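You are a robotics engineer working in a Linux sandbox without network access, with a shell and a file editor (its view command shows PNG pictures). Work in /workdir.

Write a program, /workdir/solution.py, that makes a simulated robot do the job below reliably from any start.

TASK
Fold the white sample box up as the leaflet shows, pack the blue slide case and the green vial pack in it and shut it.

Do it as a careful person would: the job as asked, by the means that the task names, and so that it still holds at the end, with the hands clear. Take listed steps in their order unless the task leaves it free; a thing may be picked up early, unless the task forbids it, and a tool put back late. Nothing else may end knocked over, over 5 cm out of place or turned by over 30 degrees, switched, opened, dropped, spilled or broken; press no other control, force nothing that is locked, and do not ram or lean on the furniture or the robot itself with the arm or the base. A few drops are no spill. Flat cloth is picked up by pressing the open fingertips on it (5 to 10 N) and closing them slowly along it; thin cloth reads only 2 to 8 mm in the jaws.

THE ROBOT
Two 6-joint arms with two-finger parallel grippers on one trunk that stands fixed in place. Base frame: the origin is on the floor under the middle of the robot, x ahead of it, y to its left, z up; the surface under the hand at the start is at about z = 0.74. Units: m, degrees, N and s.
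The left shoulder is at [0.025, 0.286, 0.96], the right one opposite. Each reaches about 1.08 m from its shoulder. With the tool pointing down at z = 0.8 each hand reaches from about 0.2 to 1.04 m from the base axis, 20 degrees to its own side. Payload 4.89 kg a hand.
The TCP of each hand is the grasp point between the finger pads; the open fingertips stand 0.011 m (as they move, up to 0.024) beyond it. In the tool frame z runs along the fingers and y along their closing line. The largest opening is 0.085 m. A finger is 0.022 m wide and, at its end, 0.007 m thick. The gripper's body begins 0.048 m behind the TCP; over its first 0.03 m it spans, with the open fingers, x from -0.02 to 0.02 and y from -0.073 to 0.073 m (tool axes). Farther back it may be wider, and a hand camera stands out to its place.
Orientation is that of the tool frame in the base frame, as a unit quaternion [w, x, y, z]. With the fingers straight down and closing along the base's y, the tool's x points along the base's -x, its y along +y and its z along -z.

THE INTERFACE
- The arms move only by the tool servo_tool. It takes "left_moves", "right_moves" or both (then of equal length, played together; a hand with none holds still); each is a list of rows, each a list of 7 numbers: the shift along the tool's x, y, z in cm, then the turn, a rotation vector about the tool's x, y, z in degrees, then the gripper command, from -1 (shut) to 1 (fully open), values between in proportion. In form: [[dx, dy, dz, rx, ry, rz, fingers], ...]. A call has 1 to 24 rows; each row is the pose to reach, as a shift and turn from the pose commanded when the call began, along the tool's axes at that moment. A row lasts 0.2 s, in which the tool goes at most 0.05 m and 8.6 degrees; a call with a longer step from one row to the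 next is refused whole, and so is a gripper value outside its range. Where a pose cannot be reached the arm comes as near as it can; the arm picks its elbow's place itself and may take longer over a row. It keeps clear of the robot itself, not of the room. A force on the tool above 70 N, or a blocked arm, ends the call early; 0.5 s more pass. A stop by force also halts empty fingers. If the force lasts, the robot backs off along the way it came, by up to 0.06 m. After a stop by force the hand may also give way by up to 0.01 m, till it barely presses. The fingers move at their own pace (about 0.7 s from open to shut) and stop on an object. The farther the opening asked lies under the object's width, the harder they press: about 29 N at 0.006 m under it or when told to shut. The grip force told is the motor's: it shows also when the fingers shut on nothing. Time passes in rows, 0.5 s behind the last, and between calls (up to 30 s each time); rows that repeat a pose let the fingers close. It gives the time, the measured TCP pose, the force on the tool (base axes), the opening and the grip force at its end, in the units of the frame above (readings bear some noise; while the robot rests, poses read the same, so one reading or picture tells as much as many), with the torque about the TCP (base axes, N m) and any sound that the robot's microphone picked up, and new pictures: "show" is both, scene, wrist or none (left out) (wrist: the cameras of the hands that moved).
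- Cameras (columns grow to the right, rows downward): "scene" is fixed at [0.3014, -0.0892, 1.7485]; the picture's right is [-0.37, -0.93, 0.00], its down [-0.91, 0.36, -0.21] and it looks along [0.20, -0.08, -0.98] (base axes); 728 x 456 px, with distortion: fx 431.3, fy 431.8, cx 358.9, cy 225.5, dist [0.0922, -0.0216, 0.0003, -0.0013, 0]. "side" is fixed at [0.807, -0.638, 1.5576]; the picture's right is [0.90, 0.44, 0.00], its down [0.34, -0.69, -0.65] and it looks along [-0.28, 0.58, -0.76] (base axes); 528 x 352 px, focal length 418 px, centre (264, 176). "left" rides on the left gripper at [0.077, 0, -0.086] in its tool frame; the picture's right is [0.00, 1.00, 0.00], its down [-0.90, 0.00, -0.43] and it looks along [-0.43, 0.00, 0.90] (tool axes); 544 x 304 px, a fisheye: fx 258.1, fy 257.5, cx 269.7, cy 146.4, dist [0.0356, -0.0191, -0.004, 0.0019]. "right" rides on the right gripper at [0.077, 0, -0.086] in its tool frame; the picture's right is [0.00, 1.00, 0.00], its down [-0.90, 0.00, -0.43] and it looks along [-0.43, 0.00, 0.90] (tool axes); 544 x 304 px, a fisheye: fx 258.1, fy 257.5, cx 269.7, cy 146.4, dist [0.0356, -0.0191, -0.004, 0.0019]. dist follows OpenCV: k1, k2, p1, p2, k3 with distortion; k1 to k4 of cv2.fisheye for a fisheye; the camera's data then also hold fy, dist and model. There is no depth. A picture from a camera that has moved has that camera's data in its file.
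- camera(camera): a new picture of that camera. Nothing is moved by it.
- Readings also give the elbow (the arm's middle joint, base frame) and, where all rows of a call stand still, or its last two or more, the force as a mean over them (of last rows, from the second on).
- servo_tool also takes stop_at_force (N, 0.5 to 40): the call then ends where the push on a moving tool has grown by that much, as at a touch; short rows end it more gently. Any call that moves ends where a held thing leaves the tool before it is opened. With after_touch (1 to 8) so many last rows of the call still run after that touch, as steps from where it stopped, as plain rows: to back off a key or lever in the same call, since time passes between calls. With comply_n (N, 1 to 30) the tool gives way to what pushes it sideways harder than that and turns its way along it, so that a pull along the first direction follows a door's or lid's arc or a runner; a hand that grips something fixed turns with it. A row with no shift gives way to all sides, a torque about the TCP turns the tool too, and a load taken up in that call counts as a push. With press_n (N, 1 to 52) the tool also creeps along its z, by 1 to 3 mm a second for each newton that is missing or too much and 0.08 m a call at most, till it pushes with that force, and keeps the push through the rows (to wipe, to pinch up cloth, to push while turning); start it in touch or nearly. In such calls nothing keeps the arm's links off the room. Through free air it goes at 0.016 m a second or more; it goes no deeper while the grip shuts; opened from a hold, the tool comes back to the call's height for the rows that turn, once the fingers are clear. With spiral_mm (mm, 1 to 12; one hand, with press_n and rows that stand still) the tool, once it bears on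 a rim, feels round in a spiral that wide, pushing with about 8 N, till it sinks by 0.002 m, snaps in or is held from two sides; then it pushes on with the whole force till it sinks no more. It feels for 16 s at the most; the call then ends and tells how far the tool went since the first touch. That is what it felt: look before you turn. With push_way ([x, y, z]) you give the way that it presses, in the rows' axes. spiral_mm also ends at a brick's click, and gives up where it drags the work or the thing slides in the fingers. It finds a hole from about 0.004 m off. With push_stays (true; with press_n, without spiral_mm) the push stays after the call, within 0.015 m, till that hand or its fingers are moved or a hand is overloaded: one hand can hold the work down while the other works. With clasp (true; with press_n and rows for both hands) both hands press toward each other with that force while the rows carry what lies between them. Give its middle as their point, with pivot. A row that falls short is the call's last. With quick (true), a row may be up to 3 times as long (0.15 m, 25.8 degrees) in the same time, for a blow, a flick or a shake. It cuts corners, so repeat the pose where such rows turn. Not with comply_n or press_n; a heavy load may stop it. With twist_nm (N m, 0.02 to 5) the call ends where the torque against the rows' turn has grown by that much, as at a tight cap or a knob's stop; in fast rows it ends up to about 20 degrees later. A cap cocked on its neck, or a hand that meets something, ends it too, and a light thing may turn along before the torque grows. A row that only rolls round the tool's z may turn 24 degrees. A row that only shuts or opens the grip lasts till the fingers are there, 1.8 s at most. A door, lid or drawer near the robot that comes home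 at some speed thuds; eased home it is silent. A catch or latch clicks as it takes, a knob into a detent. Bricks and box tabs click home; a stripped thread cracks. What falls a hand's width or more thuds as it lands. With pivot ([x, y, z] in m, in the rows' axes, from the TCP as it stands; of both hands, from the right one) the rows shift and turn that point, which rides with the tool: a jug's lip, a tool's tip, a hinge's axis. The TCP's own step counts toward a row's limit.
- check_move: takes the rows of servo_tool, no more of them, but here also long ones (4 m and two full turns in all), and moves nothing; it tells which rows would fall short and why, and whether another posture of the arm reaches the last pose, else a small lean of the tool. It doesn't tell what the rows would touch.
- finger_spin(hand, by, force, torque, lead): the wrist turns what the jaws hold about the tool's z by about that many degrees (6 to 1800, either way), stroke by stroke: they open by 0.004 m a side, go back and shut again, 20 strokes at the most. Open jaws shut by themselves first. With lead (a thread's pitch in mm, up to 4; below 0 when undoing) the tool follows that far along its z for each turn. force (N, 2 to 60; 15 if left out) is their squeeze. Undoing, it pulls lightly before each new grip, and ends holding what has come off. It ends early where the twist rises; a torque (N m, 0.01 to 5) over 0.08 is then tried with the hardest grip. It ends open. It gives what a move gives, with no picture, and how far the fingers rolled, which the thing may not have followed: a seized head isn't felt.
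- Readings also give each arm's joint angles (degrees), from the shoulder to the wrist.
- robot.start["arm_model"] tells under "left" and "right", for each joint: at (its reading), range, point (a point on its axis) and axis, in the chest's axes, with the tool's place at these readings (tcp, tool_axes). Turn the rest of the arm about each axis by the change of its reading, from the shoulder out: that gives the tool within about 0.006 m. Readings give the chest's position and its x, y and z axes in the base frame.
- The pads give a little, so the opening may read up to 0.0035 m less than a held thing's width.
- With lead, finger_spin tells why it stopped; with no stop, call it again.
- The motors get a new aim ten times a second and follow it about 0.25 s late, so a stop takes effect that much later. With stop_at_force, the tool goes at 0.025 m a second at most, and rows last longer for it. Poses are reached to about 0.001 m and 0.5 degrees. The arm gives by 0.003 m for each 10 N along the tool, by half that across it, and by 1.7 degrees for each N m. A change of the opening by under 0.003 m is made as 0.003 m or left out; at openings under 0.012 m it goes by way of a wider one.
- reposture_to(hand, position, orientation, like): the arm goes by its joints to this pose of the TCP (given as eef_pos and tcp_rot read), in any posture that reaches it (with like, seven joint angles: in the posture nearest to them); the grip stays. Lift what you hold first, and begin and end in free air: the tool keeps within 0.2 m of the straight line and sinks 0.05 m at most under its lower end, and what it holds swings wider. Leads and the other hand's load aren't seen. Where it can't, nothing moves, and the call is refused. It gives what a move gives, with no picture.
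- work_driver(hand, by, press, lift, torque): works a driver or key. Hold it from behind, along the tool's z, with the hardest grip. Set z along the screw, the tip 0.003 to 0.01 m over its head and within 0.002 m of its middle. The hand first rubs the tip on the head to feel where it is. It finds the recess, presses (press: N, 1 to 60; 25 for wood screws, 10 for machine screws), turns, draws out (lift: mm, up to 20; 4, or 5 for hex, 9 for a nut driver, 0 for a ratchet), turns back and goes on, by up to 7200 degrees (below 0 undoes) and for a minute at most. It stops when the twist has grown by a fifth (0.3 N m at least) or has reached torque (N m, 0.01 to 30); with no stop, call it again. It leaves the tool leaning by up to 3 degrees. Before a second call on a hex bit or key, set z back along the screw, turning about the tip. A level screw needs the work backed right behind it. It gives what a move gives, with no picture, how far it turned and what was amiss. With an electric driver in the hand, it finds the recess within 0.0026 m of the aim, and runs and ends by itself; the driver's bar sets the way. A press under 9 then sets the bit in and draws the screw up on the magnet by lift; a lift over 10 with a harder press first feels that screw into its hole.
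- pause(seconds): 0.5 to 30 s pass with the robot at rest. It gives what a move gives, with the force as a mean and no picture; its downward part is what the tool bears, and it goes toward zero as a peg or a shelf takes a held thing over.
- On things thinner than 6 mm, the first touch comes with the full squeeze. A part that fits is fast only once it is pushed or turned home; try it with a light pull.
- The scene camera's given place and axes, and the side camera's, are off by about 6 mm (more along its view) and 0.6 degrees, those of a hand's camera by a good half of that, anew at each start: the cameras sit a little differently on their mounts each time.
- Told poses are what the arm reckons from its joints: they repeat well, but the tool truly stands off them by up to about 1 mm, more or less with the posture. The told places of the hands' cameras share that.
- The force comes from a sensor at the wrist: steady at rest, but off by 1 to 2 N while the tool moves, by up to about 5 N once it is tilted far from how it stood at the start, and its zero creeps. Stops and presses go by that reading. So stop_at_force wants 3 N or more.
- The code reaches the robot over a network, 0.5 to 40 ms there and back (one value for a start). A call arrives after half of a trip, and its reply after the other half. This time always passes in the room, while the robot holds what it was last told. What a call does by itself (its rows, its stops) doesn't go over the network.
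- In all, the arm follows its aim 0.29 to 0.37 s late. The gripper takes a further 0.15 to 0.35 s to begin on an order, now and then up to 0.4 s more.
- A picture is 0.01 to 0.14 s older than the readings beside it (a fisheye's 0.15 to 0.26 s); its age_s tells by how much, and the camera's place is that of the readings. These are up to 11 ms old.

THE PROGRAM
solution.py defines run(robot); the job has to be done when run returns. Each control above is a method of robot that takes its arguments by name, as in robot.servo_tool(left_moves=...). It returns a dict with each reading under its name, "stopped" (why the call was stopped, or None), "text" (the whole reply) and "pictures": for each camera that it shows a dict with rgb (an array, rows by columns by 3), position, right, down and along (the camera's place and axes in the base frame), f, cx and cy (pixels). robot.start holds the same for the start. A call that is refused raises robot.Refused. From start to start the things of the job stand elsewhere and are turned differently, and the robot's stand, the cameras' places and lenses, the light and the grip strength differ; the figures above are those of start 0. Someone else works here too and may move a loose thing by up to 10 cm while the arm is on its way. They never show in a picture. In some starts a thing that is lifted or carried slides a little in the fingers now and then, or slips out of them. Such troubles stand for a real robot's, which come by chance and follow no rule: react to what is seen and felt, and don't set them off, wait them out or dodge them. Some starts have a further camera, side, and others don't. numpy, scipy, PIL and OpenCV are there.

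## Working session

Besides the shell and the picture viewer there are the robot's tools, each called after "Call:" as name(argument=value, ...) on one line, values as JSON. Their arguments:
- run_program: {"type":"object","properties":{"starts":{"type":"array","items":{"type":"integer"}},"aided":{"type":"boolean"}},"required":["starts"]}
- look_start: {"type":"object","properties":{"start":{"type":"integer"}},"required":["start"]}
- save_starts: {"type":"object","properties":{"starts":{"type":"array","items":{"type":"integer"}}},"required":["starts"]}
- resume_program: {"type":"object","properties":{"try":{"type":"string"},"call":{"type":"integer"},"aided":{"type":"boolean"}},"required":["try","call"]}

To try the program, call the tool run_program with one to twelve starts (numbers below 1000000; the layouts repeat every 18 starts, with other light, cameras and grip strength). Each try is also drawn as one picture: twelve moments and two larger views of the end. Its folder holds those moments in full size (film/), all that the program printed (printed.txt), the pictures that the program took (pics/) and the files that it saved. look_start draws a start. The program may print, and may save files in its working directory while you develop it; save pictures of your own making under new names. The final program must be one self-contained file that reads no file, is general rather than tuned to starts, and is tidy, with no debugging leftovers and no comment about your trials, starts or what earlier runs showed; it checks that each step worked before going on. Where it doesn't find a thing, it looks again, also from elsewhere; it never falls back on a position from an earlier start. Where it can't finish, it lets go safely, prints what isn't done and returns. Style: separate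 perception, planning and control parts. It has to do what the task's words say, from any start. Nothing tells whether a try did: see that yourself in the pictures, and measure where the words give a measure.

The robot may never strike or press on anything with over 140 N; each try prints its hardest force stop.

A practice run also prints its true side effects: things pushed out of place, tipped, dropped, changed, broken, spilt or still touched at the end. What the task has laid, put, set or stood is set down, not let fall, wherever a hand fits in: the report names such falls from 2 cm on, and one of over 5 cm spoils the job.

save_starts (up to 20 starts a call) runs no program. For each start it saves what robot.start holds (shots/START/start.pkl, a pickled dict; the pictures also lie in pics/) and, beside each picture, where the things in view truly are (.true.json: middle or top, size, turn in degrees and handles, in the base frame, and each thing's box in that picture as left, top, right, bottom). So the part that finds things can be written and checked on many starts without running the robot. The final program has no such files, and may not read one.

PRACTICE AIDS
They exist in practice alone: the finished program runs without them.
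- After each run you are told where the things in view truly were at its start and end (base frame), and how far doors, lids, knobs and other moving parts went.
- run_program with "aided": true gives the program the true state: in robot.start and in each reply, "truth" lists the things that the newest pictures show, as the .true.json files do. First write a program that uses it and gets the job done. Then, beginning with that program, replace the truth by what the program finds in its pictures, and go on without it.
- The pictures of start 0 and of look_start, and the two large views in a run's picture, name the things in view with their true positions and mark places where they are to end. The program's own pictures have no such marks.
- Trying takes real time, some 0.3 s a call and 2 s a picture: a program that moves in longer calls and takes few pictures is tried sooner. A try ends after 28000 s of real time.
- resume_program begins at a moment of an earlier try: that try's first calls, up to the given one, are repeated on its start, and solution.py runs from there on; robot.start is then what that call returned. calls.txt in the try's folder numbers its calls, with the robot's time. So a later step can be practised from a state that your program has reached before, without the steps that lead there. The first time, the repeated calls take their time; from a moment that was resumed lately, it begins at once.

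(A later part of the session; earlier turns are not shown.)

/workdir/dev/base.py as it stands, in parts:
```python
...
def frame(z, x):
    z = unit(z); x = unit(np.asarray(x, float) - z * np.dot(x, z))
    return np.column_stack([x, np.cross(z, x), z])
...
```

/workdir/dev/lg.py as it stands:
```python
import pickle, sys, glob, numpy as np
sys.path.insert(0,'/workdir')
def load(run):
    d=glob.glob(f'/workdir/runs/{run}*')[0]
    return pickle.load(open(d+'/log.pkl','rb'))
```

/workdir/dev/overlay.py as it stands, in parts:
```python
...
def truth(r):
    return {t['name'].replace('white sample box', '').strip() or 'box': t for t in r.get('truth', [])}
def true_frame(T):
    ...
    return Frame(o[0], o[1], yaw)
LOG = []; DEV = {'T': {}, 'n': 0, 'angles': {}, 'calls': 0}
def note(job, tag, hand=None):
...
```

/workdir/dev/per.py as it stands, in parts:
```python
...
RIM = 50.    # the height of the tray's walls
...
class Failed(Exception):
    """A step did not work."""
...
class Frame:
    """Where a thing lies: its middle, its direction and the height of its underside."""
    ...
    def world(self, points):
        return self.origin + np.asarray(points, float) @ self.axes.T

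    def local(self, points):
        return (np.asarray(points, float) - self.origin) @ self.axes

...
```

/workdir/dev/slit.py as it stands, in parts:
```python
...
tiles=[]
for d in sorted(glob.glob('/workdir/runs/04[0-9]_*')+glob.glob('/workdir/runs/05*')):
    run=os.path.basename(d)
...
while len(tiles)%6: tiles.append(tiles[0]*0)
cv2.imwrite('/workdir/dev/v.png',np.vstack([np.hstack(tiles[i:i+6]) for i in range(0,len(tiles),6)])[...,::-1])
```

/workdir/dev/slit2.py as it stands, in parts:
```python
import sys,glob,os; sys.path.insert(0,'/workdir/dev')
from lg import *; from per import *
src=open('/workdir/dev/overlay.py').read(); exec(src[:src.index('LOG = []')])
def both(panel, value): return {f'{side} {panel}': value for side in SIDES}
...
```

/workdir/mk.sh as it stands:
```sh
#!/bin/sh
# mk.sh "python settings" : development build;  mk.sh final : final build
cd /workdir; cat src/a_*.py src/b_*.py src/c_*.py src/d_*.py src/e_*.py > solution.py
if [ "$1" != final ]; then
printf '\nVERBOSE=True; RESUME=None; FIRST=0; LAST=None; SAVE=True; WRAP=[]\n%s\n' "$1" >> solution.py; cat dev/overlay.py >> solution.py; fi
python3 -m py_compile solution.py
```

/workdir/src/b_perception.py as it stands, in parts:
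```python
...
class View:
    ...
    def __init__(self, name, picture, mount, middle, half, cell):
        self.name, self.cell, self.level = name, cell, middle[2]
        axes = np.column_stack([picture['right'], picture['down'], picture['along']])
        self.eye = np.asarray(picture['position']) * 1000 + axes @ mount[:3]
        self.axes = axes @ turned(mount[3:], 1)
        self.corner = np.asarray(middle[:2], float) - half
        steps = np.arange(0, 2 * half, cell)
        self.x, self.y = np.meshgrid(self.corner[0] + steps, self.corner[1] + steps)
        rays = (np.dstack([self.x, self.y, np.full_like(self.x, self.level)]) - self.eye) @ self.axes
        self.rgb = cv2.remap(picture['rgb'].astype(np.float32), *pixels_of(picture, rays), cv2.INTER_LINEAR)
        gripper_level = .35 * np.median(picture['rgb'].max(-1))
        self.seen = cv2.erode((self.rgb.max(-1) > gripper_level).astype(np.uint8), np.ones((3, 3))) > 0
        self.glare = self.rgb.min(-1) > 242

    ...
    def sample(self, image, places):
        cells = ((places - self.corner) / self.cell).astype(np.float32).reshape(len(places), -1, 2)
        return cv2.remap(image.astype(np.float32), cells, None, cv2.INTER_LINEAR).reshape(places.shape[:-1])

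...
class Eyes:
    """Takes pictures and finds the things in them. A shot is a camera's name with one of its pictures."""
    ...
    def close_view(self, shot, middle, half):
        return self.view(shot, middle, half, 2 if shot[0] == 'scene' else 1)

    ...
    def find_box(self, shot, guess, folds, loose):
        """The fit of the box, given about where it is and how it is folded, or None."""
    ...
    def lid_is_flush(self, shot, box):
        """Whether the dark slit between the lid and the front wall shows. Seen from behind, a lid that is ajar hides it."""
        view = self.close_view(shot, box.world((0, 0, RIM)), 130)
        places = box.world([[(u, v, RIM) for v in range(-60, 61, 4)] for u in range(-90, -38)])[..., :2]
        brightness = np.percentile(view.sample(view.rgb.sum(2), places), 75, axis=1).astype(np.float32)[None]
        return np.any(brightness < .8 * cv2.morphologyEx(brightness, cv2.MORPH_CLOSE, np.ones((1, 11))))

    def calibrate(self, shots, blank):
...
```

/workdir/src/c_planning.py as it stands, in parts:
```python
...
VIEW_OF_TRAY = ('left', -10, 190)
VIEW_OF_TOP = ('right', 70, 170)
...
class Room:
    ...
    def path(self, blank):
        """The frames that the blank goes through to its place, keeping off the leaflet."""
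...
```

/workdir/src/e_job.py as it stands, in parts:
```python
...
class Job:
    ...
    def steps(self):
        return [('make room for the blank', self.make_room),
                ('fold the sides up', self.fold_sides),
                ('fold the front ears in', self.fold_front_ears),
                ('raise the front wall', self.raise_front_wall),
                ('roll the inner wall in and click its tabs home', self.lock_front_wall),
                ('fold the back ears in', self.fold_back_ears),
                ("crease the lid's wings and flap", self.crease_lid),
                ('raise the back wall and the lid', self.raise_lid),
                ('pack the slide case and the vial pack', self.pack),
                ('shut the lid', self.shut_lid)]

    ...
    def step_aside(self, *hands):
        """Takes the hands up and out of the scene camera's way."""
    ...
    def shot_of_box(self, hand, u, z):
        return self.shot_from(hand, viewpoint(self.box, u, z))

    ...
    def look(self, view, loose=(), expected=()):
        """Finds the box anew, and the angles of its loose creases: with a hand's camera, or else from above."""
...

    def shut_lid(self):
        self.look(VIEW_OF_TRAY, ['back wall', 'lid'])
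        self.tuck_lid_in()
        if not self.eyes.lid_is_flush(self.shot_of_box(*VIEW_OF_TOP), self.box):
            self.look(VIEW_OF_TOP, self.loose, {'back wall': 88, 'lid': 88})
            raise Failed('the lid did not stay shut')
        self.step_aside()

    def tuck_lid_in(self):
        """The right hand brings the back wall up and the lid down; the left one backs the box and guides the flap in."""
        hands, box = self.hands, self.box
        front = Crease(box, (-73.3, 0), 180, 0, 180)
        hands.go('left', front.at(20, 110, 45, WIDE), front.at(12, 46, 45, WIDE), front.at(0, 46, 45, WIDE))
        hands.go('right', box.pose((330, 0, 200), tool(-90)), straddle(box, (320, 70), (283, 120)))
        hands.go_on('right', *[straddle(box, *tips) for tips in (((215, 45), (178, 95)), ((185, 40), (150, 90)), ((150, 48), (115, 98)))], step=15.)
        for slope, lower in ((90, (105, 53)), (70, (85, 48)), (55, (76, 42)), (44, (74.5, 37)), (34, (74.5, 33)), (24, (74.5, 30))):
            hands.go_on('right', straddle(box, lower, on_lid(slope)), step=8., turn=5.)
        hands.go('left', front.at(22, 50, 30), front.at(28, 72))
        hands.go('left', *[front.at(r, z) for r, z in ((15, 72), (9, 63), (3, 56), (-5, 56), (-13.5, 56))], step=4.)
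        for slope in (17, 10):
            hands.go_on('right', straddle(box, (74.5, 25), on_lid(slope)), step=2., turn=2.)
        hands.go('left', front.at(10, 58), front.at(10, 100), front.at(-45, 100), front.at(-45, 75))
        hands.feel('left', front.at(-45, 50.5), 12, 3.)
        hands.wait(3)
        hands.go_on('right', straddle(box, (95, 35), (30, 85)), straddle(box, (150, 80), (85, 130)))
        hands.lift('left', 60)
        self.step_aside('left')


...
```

```bash
cd /workdir && cat > dev/slit3.py <<'EOF'
import sys,glob,os; sys.path.insert(0,'/workdir/dev')
from lg import *; from per import *
src=open('/workdir/dev/overlay.py').read(); exec(src[:src.index('LOG = []')])
tiles=[]
for run in ('053_start30','051_start29','049_start21'):
    L=load(run); eyes=Eyes(None); eyes.mounts=L['mounts']
    for e in L['log']:
        if e.get('step')!=9 or not e['truth'] or e['camera']!='right': continue
        T=truth(e)
        if 'lid' not in T or 'box' not in T: continue
        box=Frame(**e['box']); shot=(e['camera'],e['picture'])
        if box.local(np.array(e['picture']['position'])*1000)[0]>160 or len(tiles)>5: continue
        view=eyes.close_view(shot,box.world((0,0,RIM)),200)
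        places=box.world([[(u,v,RIM) for v in range(-60,61,4)] for u in range(-90,70,2)])[...,:2]
        prof=np.percentile(view.sample(view.rgb.sum(2),places),75,axis=1).astype(int)
        print(run,e['call'],T['lid']['now'],prof//10)
        pl=box.world([[(u,v,RIM) for u in range(-120,180)] for v in range(-120,120)])[...,:2]
        tiles.append(np.dstack([view.sample(view.rgb[...,k],pl) for k in range(3)]).clip(0,255).astype(np.uint8))
while len(tiles)%3: tiles.append(tiles[0]*0)
cv2.imwrite('/workdir/dev/v.png',np.vstack([np.hstack(tiles[i:i+3]) for i in range(0,len(tiles),3)])[...,::-1])
EOF
python3 dev/slit3.py
```

```text
053_start30 62 53.7 [53 52 51 51 51 50 49 56 64 64 64 60 36 32 33 32 30 29 25 22 20 17 16 24
 35 35 40 42 45 52 52 51 48 52 59 58 58 58 59 56 33 30 56 58 58 58 58 57
 56 56 57 57 57 57 56 55 55 56 56 56 56 55 55 55 55 55 55 54 54 55 55 51
 48 46 43 44 45 44 45 44]
053_start30 64 53.7 [54 54 53 53 52 52 51 58 66 66 65 62 37 34 34 32 31 30 26 24 20 18 16 24
 35 35 41 44 46 53 54 54 50 54 61 61 60 60 62 55 31 35 60 60 60 60 59 59
 58 58 59 60 59 58 58 57 57 57 58 58 57 56 56 56 58 57 56 56 56 57 56 53
 49 47 44 46 47 46 46 44]
053_start30 93 53.8 [53 52 51 50 50 49 49 48 51 62 67 67 66 54 34 29 28 26 25 22 20 25 35 35
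 35 36 37 38 42 43 43 43 43 47 49 47 48 51 52 49 48 51 50 48 51 51 47 47
 47 47 47 47 47 50 49 49 48 41 42 58 57 55 55 55 55 54 53 54 54 54 54 55
 56 54 55 54 51 48 45 47]
053_start30 123 53.8 [52 51 51 50 49 49 48 48 50 61 66 66 65 53 34 29 28 26 24 22 20 25 33 34
 35 36 36 38 42 43 43 43 43 47 50 48 50 53 51 50 50 53 50 50 51 50 48 49
 49 48 48 48 49 49 50 51 47 40 42 56 56 54 53 54 54 53 53 54 54 53 53 54
 54 53 54 53 50 47 45 46]
053_start30 150 93.0 [50 49 49 49 48 48 48 57 61 61 60 50 21 26 58 61 61 61 62 62 61 61 62 62
 61 61 62 62 61 61 61 61 61 61 62 61 63 62 61 61 61 61 62 61 61 61 61 58
 60 61 58 60 61 62 61 61 61 62 51 50 45 40 46 50 61 59 60 58 57 60 48 47
 41 42 48 55 62 61 60 60]
051_start29 318 93.0 [67 66 66 66 65 65 64 66 71 72 72 71 55 33 51 70 73 73 73 73 73 73 73 73
 73 73 73 73 73 73 73 73 73 73 73 73 73 74 73 73 73 73 73 73 73 73 73 72
 71 71 71 71 73 73 73 73 73 73 70 61 59 54 55 60 66 68 68 69 68 68 65 59
 56 53 58 63 71 73 73 73]
```

View /workdir/dev/v.png

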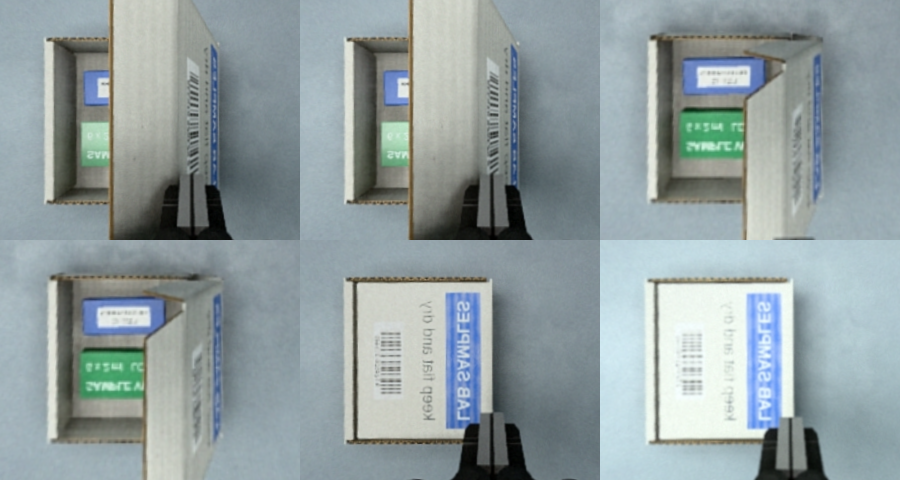

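```bash
cd /workdir && python3 - <<'EOF'
p='src/b_perception.py'; s=open(p).read()
s=s.replace('''        """Whether the dark slit between the lid and the front wall shows. Seen from behind, a lid that is ajar hides it."""''',
'''        """Whether a dark slit shows between the bright tops of lid and front wall. Seen from behind, a lid that is ajar hides it."""''')
s=s.replace('''        return np.any(brightness < .8 * cv2.morphologyEx(brightness, cv2.MORPH_CLOSE, np.ones((1, 11))))
''','''        beside = cv2.morphologyEx(brightness, cv2.MORPH_CLOSE, np.ones((1, 11)))
        return np.any((brightness < .8 * beside) & (beside > .8 * brightness.max()))
''')
open(p,'w').write(s)
p='src/e_job.py'; s=open(p).read()
a=s.index('    def shut_lid'); b=s.index('    def tuck_lid_in')
s=s[:a]+'''    def shut_lid(self):
        for _ in range(3):
            self.look(VIEW_OF_TRAY, ['back wall', 'lid'])
            self.tuck_lid_in()
            shot = self.shot_of_box(*VIEW_OF_TOP)
            self.step_aside()
            if self.eyes.lid_is_flush(shot, self.box):
                return
        raise Failed('the lid did not stay shut')

'''+s[b:]
open(p,'w').write(s)
EOF
cat src/a_*.py src/b_*.py > dev/per.py
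cat > dev/slit2.py <<'EOF'
import sys,glob,os; sys.path.insert(0,'/workdir/dev')
from lg import *; from per import *
src=open('/workdir/dev/overlay.py').read(); exec(src[:src.index('LOG = []')])
for d in sorted(glob.glob('/workdir/runs/04[8-9]_*')+glob.glob('/workdir/runs/05*')):
    run=os.path.basename(d); L=load(run)
    eyes=Eyes(None); eyes.mounts=L['mounts']; out=[]
    for e in L['log']:
        if e.get('step')!=9 or not e['truth'] or e['camera']=='scene': continue
        T=truth(e)
        if 'box' not in T: continue
        g=Frame(**e['box']); shot=(e['camera'],e['picture'])
        s=f"{e['camera'][0]}:{T.get('lid',{}).get('now')}={eyes.lid_is_flush(shot,g)}"
        if e['camera']=='left' and T.get('lid',{}).get('now',0)>30 and abs(g.local(np.array(e['picture']['position'])*1000)[0]+10)<20:
            f=eyes.find_box(shot,g,e['folds'],['back wall','lid']); t=true_frame(T)
            s+=' fit '+('None' if f is None else '%.2f %s'%(f.share,np.round(t.local(f.frame.origin)[:2],1)))
        out.append(s)
    print(run,out)
EOF
python3 dev/slit2.py
```

```text
048_start16 ['r:82.7=False', 'r:82.7=False', 'r:82.7=False', 'r:89.9=False', 'r:89.9=False', 'r:89.9=False', 'r:93.3=True', 'r:93.3=True', 'r:93.3=True']
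049_start21 ['l:0.4=False', 'r:92.7=True', 'l:92.7=True fit 0.85 [-1.5 -0.7]', 'r:93.3=True']
049_start26 ['l:0.3=False', 'r:93.0=True']
049_start31 ['l:3.6=False', 'r:93.0=True']
050_start20 ['l:0.3=False', 'r:92.9=True']
050_start22 ['l:0.4=False', 'r:93.0=True']
050_start24 ['l:0.4=False', 'r:92.6=True']
050_start25 ['l:0.4=False', 'r:92.7=True']
051_start27 ['l:0.4=False', 'r:92.8=True']
051_start28 ['l:0.4=False', 'r:92.8=True']
051_start29 ['l:0.4=False', 'r:93.0=True']
051_start30 ['l:0.4=False', 'r:92.5=True']
052_start30 ['l:0.4=False', 'r:93.3=True', 'l:93.3=True fit 0.88 [ 2.5 -1.4]']
053_start30 ['l:0.4=False', 'r:53.7=False', 'r:53.7=False', 'l:None=False', 'l:None=False', 'l:53.8=False', 'r:53.8=False', 'r:53.8=False', 'r:53.8=False', 'l:None=False', 'l:None=False', 'l:53.8=False', 'r:53.8=False', 'r:53.8=False', 'r:53.8=False', 'l:53.8=False fit 0.84 [0.1 0.1]', 'r:93.0=True']
```

```bash
cd /workdir && ./mk.sh final && python3 -m pyflakes solution.py 2>&1 | head; awk 'length>125' solution.py | wc -l; awk '{print length}' solution.py | sort -n | tail -3; ls dev/*.png | head -40; ls -t dev | head -30
```

```text
python3.13: No module named pyflakes
20
148
149
150
dev/a.png
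dev/b.png
dev/m0.png
dev/m1.png
dev/m2.png
dev/v.png
dev/w.png
slit2.py
per.py
v.png
slit3.py
t_bad.txt
slit.py
w.png
overlay.py
sum.py
pry.py
v3.py
ev2.py
ev.py
v2.py
v1.py
t1.py
m1.png
t3.py
lg.py
x1.py
tr.sh
m0.png
t2.py
a.png
data.py
e16.py
e15.py
e14.py
e13.py
aid.py
```

```bash
cd /workdir && ls start0/pics; python3 - <<'EOF'
import cv2,glob
a=cv2.imread('dev/a.png'); b=cv2.imread('dev/b.png'); print(a.shape,b.shape)
EOF
ls runs | head -12; ls runs/001*/ runs/001*/pics runs/002*/pics | head -40
```

```text
000_left.json
000_left.png
000_right.json
000_right.png
000_scene.json
000_scene.png
000_side.json
000_side.png
(438, 1272, 3) (972, 1740, 3)
002_start0
003_start0
004_start0
005_start0
006_start0
007_start0
008_start3
009_start3
010_start3
011_start3
012_start3
013_start3
runs/002_start0/pics:
000_left.json
000_left.png
000_right.json
000_right.png
000_scene.json
000_scene.png
000_side.json
000_side.png
002_left.json
002_left.png
003_left.json
003_left.png
004_left.json
004_left.png
006_left.json
006_left.png
009_left.json
009_left.png
010_left.json
010_left.png
011_left.json
011_left.png
013_left.json
013_left.png
013_scene.json
013_scene.pngls: cannot access 'runs/001*/': No such file or directory
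ls: cannot access 'runs/001*/pics': No such file or directory
```

View /workdir/start0/pics/000_side.png

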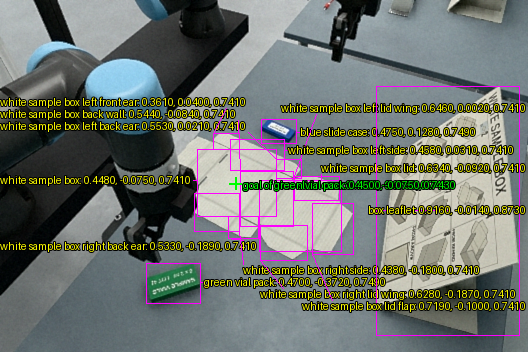

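```bash
cd /workdir && python3 - <<'EOF'
import cv2,numpy as np
ims=[cv2.imread(f'runs/002_start0/pics/{n}_left.png') for n in ('002','003','004','006','009','010','011','013')]
cv2.imwrite('dev/w.png',np.vstack([np.hstack(ims[i:i+2]) for i in range(0,8,2)]))
EOF
ls runs/003_start0/pics runs/004_start0/pics; ls /workdir/pics | head
```

```text
runs/003_start0/pics:
000_left.json
000_left.png
000_right.json
000_right.png
000_scene.json
000_scene.png
000_side.json
000_side.png
010_left.json
010_left.png
011_left.json
011_left.png
012_left.json
012_left.png
013_left.json
013_left.png
015_left.json
015_left.png
016_left.json
016_left.png
017_left.json
017_left.png
018_left.json
018_left.png
019_left.json
019_left.png
021_left.json
021_left.png
022_left.json
022_left.png
023_left.json
023_left.png
025_left.json
025_left.png
025_scene.json
025_scene.png

runs/004_start0/pics:
000_left.json
000_left.png
000_right.json
000_right.png
000_scene.json
000_scene.png
000_side.json
000_side.png
040_left.json
040_left.png
040_scene.json
040_scene.png
```

View /workdir/dev/w.png

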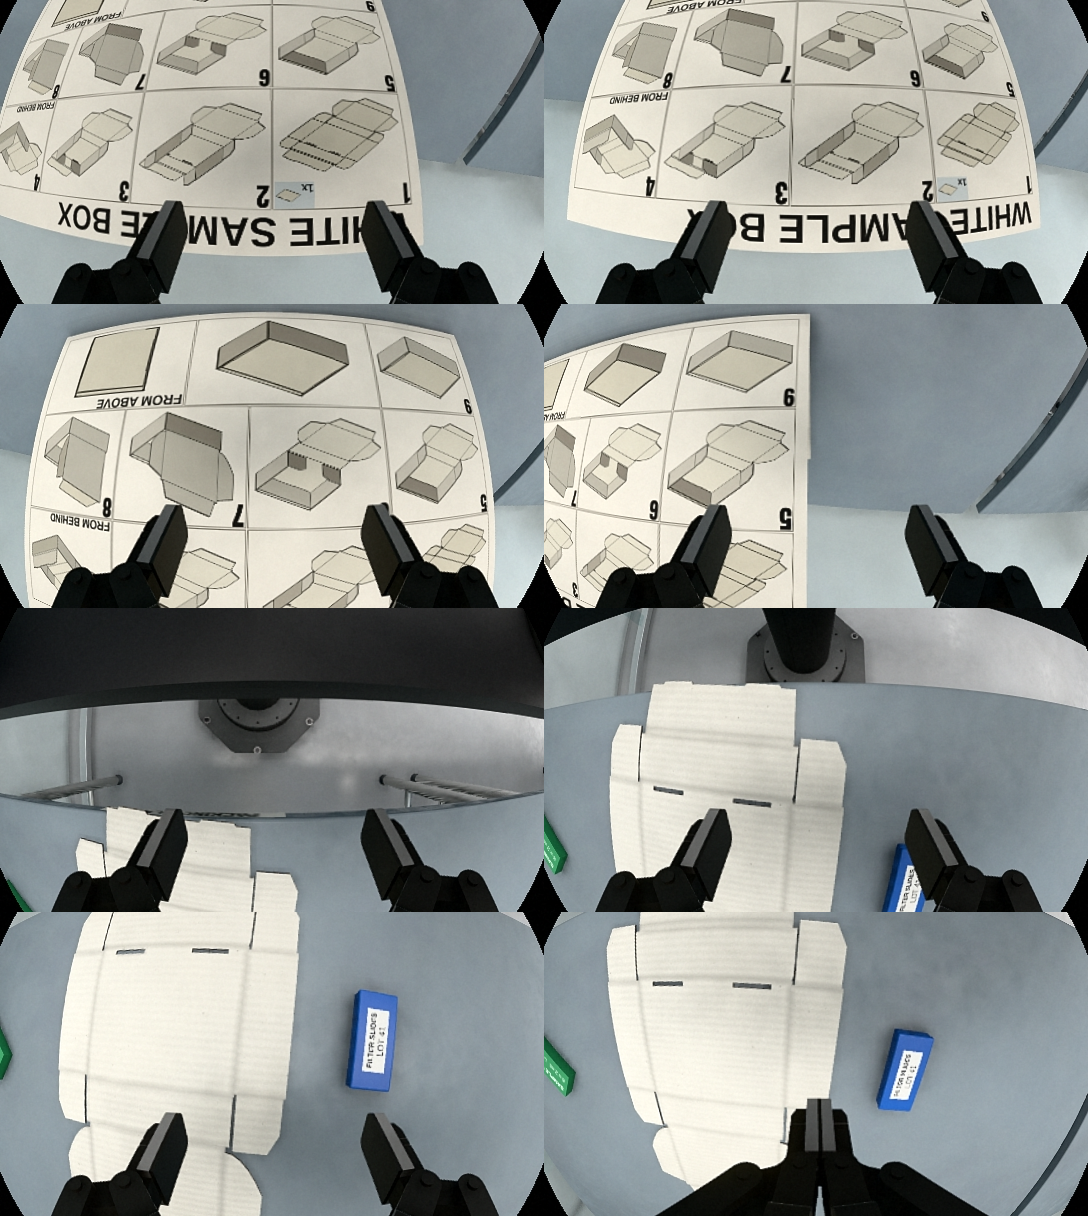

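```bash
cd /workdir && rm -rf bak/src_order87 && cp -r src bak/src_order87 && sed -n '/== 5/,/== 8/p' runs/051_start30/trace.txt | cut -c1-200 | sed 's/Ls=90 //; s/Rs=90 //; s/Lfe=90 //; s/Rfe=90 //; s/fw=.. wt=93 iw=86//; s/Lbe=9. //; s/Rbe=9. //'
```

```text
== 5 fold the back ears in
c145 294s r [149.8, 35.0, 214.9] F[0.5, -0.1, -0.5] w0 fw=90 wt=95 iw=85
  box right share 0.93 err [-0.3, 0.2],-0.1 at 543,7,-90 Lbe 2/-0.2 Rbe -0/-0.2
c147 299s l [-15.6, -0.3, 13.5] F[-0.1, -1.1, -0.6] w0 fw=90 wt=95 iw=85
c148 301s l [-15.4, -0.4, 9.2] F[0.8, -0.7, 0.5] w0 fw=90 wt=95 iw=86 STOP stopped in row 7 (left hand): the force on the tool changed 
c149 302s l [-15.9, -0.5, 8.7] F[0.2, -6.3, 24.7] w0 fw=90 wt=95 iw=86
c150 304s r [149.8, 34.4, 215.7] F[0.8, -0.4, -0.2] w0 fw=89 wt=94 iw=86
  box right share 0.87 err [0.4, -0.5],-0.2 at 542,6,-90 Lbe 1/-0.2 Rbe 2/-0.2
c152 307s r [108.3, 108.8, 15.1] F[0.2, -0.4, 0.4] w0 fw=89 wt=94 iw=86
c153 311s r [33.6, 57.4, 14.4] F[0.5, -1.1, 0.0] w0 Lbe=163 fw=89 wt=94 iw=86
c155 318s r [106.4, 58.5, 74.9] F[0.0, -0.8, -0.6] w0 fw=89 wt=94 iw=86
c156 320s r [150.3, 34.8, 215.2] F[0.1, 0.1, -0.6] w0 fw=89 wt=94 iw=86
  box right share 0.88 err [0.1, -0.3],-0.2 at 543,6,-90 Lbe 95/94.6 Rbe 2/-0.2
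c158 324s r [108.1, -109.0, 14.0] F[0.2, -0.4, 0.2] w0 fw=89 wt=94 iw=86
c159 327s r [33.1, -57.1, 13.9] F[0.6, 0.1, -0.2] w0 Rbe=164 fw=89 wt=94 iw=86
c161 335s r [106.5, -58.3, 74.9] F[-0.1, -0.3, -0.6] w0 
c162 338s r [149.5, 36.1, 215.0] F[-0.1, -0.2, -0.7] w0 
  box right share 0.84 err [-0.0, -0.5],-0.2 at 543,6,-91 Lbe 95/94.5 Rbe 95/95.0
== 6 crease the lid's wings and flap
c164 340s l [-15.0, -0.7, 83.1] F[0.2, -0.8, -1.4] w0 
c165 343s l [144.7, 0.6, 12.2] F[0.1, -0.1, -0.1] w0 
c166 345s l [144.9, 0.1, 7.7] F[0.2, -0.6, 0.7] w0  STOP stopped in row 7 (left hand): the force on the tool changed 
c167 347s l [144.9, 0.3, 7.0] F[-4.2, -9.9, 38.1] w0 
c168 349s r [249.6, 35.4, 149.9] F[0.3, 0.1, 0.0] w0 
  box right share 0.78 err [-0.5, 0.1],-0.2 at 544,7,-90 Lw 5/0.4 Rw 2/0.4 flap 7/0.0
c170 352s r [206.8, 135.5, 4.9] F[0.1, -0.3, 0.0] w0 
c171 355s r [207.1, 135.9, 0.4] F[-1.1, -0.6, 1.0] w0  STOP stopped in row 9 (right hand): the force on the tool changed
c172 356s r [207.7, 129.1, 0.4] F[-0.3, 0.5, 0.9] w0 
c173 358s r [207.8, 128.5, 0.6] F[-2.8, 7.2, 0.1] w0 
c174 359s r [208.3, 128.2, 1.4] F[-0.5, 12.7, -0.3] w0  Lw=2
c175 360s r [208.6, 128.2, 2.2] F[0.3, 11.7, -0.7] w0  Lw=3
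c176 361s r [209.0, 127.5, 6.5] F[0.5, 11.3, -1.7] w0  Lw=9
c177 362s r [208.8, 126.3, 11.7] F[0.0, 12.4, -1.7] w0  Lw=16
c178 363s r [208.8, 124.1, 18.1] F[1.9, 11.7, 0.4] w0  Lw=27
c179 364s r [209.1, 120.4, 24.2] F[1.8, 12.3, 2.6] w0  Lw=37
c180 365s r [209.1, 116.9, 28.7] F[1.9, 11.7, 5.5] w0  Lw=45
c181 367s r [208.4, 133.7, 2.2] F[-0.2, -1.0, -0.1] w0  Lw=18
c182 372s r [208.4, 63.2, 17.0] F[1.7, 0.2, 3.2] w0  Lw=151
c184 381s r [208.1, 116.0, 74.4] F[-0.2, -0.8, -0.6] w0  Lw=89
c185 383s r [249.5, 35.5, 150.3] F[0.1, 0.1, -0.2] w0  Lw=89
  box right share 0.77 err [-0.1, -0.0],-0.2 at 545,6,-91 Lw 88/89.0 Rw 3/0.5 flap 7/0.0
c187 386s r [207.1, -135.5, 4.9] F[-0.4, -0.5, -0.5] w0  Lw=89
c188 389s r [208.1, -135.3, 0.6] F[-0.3, -0.6, -0.2] w0  Lw=89 STOP stopped in row 8 (right hand): the force on the tool changed
c189 390s r [207.6, -128.4, 0.3] F[-1.1, -1.0, 1.6] w0  Lw=89
c190 391s r [207.8, -127.5, 0.5] F[-0.2, -5.4, 2.8] w0  Lw=89
c191 392s r [207.9, -126.8, 0.3] F[-0.0, -11.1, 4.7] w0  Lw=89
c192 394s r [207.9, -126.6, 0.7] F[-0.8, -7.5, -1.0] w0  Lw=89
c193 395s r [208.3, -125.7, 4.2] F[0.9, -9.2, -1.9] w0  Lw=89 Rw=6
c194 396s r [208.9, -123.5, 8.6] F[1.1, -9.9, -2.8] w0  Lw=89 Rw=12
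c195 397s r [209.5, -120.9, 13.1] F[3.6, -14.7, -1.0] w0  Lw=89 Rw=19
c196 398s r [209.4, -118.1, 19.1] F[3.9, -14.7, 1.2] w0  Lw=89 Rw=28
c197 399s r [209.5, -115.3, 23.6] F[5.0, -17.2, 5.4] w0  Lw=89 Rw=35
c198 401s r [207.8, -133.0, 2.4] F[-0.7, -0.2, 0.4] w0  Lw=89 Rw=12
c199 406s r [207.3, -60.4, 16.5] F[-1.4, -1.3, 4.0] w0  Lw=89 Rw=147
c201 415s r [208.2, -115.5, 74.2] F[0.0, -0.6, -0.5] w0  Lw=89 Rw=86
c202 417s r [250.0, 35.0, 149.3] F[0.0, -0.4, -0.9] w0  Lw=89 Rw=86
  box right share 0.75 err [-0.4, 0.1],-0.4 at 546,7,-89 Lw 89/89.0 Rw 87/86.3 flap 12/0.1
c204 421s r [300.1, 0.2, 89.3] F[-0.7, -0.7, -0.1] w0  Lw=89 Rw=86
c205 423s r [310.2, 0.0, 3.0] F[-0.2, -0.2, -0.2] w0  Lw=89 Rw=86
c206 424s r [310.6, -0.0, 0.5] F[-0.5, -0.5, 0.9] w0  Lw=89 Rw=86 STOP stopped in row 5 (right hand): the force on the tool changed
c207 426s r [304.4, 0.0, 0.3] F[0.4, -0.0, 1.1] w0  Lw=89 Rw=86
c208 427s r [303.6, 0.5, 0.4] F[6.5, -1.3, 1.7] w0  Lw=89 Rw=86
c209 428s r [303.5, 0.3, 0.5] F[12.0, 0.2, 1.5] w0  Lw=89 Rw=86
c210 429s r [303.2, 0.3, 1.7] F[12.2, 0.4, -0.9] w0  Lw=89 Rw=86 flap=2
c211 430s r [303.1, 0.2, 5.2] F[13.4, -1.5, -1.3] w0  Lw=89 Rw=86 flap=7
c212 431s r [302.0, 0.2, 11.2] F[12.7, -1.5, -1.2] w0  Lw=89 Rw=86 flap=15
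c213 433s r [299.7, 0.1, 17.8] F[14.7, -2.1, 1.8] w0  Lw=89 Rw=86 flap=26
c214 434s r [296.4, 0.1, 23.8] F[11.7, -1.8, 3.0] w0  Lw=89 Rw=86 flap=36
c215 435s r [291.8, 0.2, 28.9] F[12.4, -2.8, 6.8] w0  Lw=89 Rw=86 flap=45
c216 436s r [309.7, 0.0, 2.0] F[-0.6, -0.6, -0.1] w0  Lw=89 Rw=86 flap=18
c217 440s r [264.7, -0.1, 30.4] F[3.0, -0.2, -0.3] w0  Lw=89 Rw=86 flap=90
c219 444s r [291.5, -0.4, 75.2] F[-0.2, 0.1, -1.1] w0  Lw=89 Rw=86 flap=49
c220 447s r [249.9, 35.2, 150.2] F[0.3, -0.3, -0.7] w0  Lw=89 Rw=86 flap=49
  box right share 0.74 err [-1.8, 0.4],-0.3 at 545,8,-89 Lw 88/89.0 Rw 87/86.3 flap 48/49.3
== 7 raise the back wall and the lid
c222 450s l [147.2, -5.0, 72.1] F[0.2, -0.3, -0.6] w0  Lw=89 Rw=86 flap=49
c223 452s l [-15.4, 1.0, 13.5] F[-0.0, -0.8, -0.3] w0  Lw=89 flap=49
c224 454s l [-15.2, 0.9, 9.2] F[0.5, -0.7, 0.8] w0  Lw=89 flap=49 STOP stopped in row 7 (left hand): the force on the tool changed 
c225 456s l [-15.2, 1.0, 8.8] F[0.0, -5.8, 24.7] w0  Lw=89 flap=49
c226 458s r [149.4, 34.9, 215.1] F[0.2, -0.1, -0.4] w0  Lw=89
  box right share 0.86 err [-1.2, -0.3],-0.2 at 543,9,-89 bw 0/0.0
c228 463s r [305.5, -0.2, 64.4] F[-1.8, 1.6, 0.4] w0  flap=49
c229 464s r [276.6, 0.2, 11.3] F[-1.2, 1.4, -0.2] w0  Rw=86 flap=50
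c230 469s r [178.9, 0.2, 161.5] F[-0.2, 2.5, 1.0] w0  bw=44 lid=13 flap=58
c232 475s r [304.1, 0.0, 62.8] F[-2.8, 2.2, 0.5] w0  bw=18 flap=49
c233 476s r [228.9, -0.7, 14.7] F[-2.6, 2.0, 0.4] w0  Lw=89 Rw=86 flap=49
c234 481s r [72.1, -0.5, 87.0] F[0.4, 3.0, 0.8] w0  bw=91 lid=11 Lw=89 Rw=86
c236 490s r [322.9, 1.0, 220.7] F[-0.4, -0.5, -0.5] w0  bw=43 flap=49
c237 493s r [149.6, 35.2, 215.6] F[0.4, -0.1, -0.2] w0  bw=43 Lw=89 flap=49
  box right share 0.86 err [-0.5, -0.5],-0.0 at 543,8,-89 bw 44/43.1
c239 496s l [-14.9, 2.9, 83.8] F[0.0, 0.0, -1.1] w0  bw=43 Lw=89 flap=49
== 8 pack the slide case and the vial pack
```

```bash
cd /workdir && python3 - <<'EOF'
import cv2,numpy as np
a=cv2.imread('runs/002_start0/pics/004_left.png')[::-1,::-1]
cv2.imwrite('dev/w.png',cv2.resize(a[60:304,40:500],None,fx=3,fy=3,interpolation=cv2.INTER_CUBIC))
EOF
```

```text
(no output)
```

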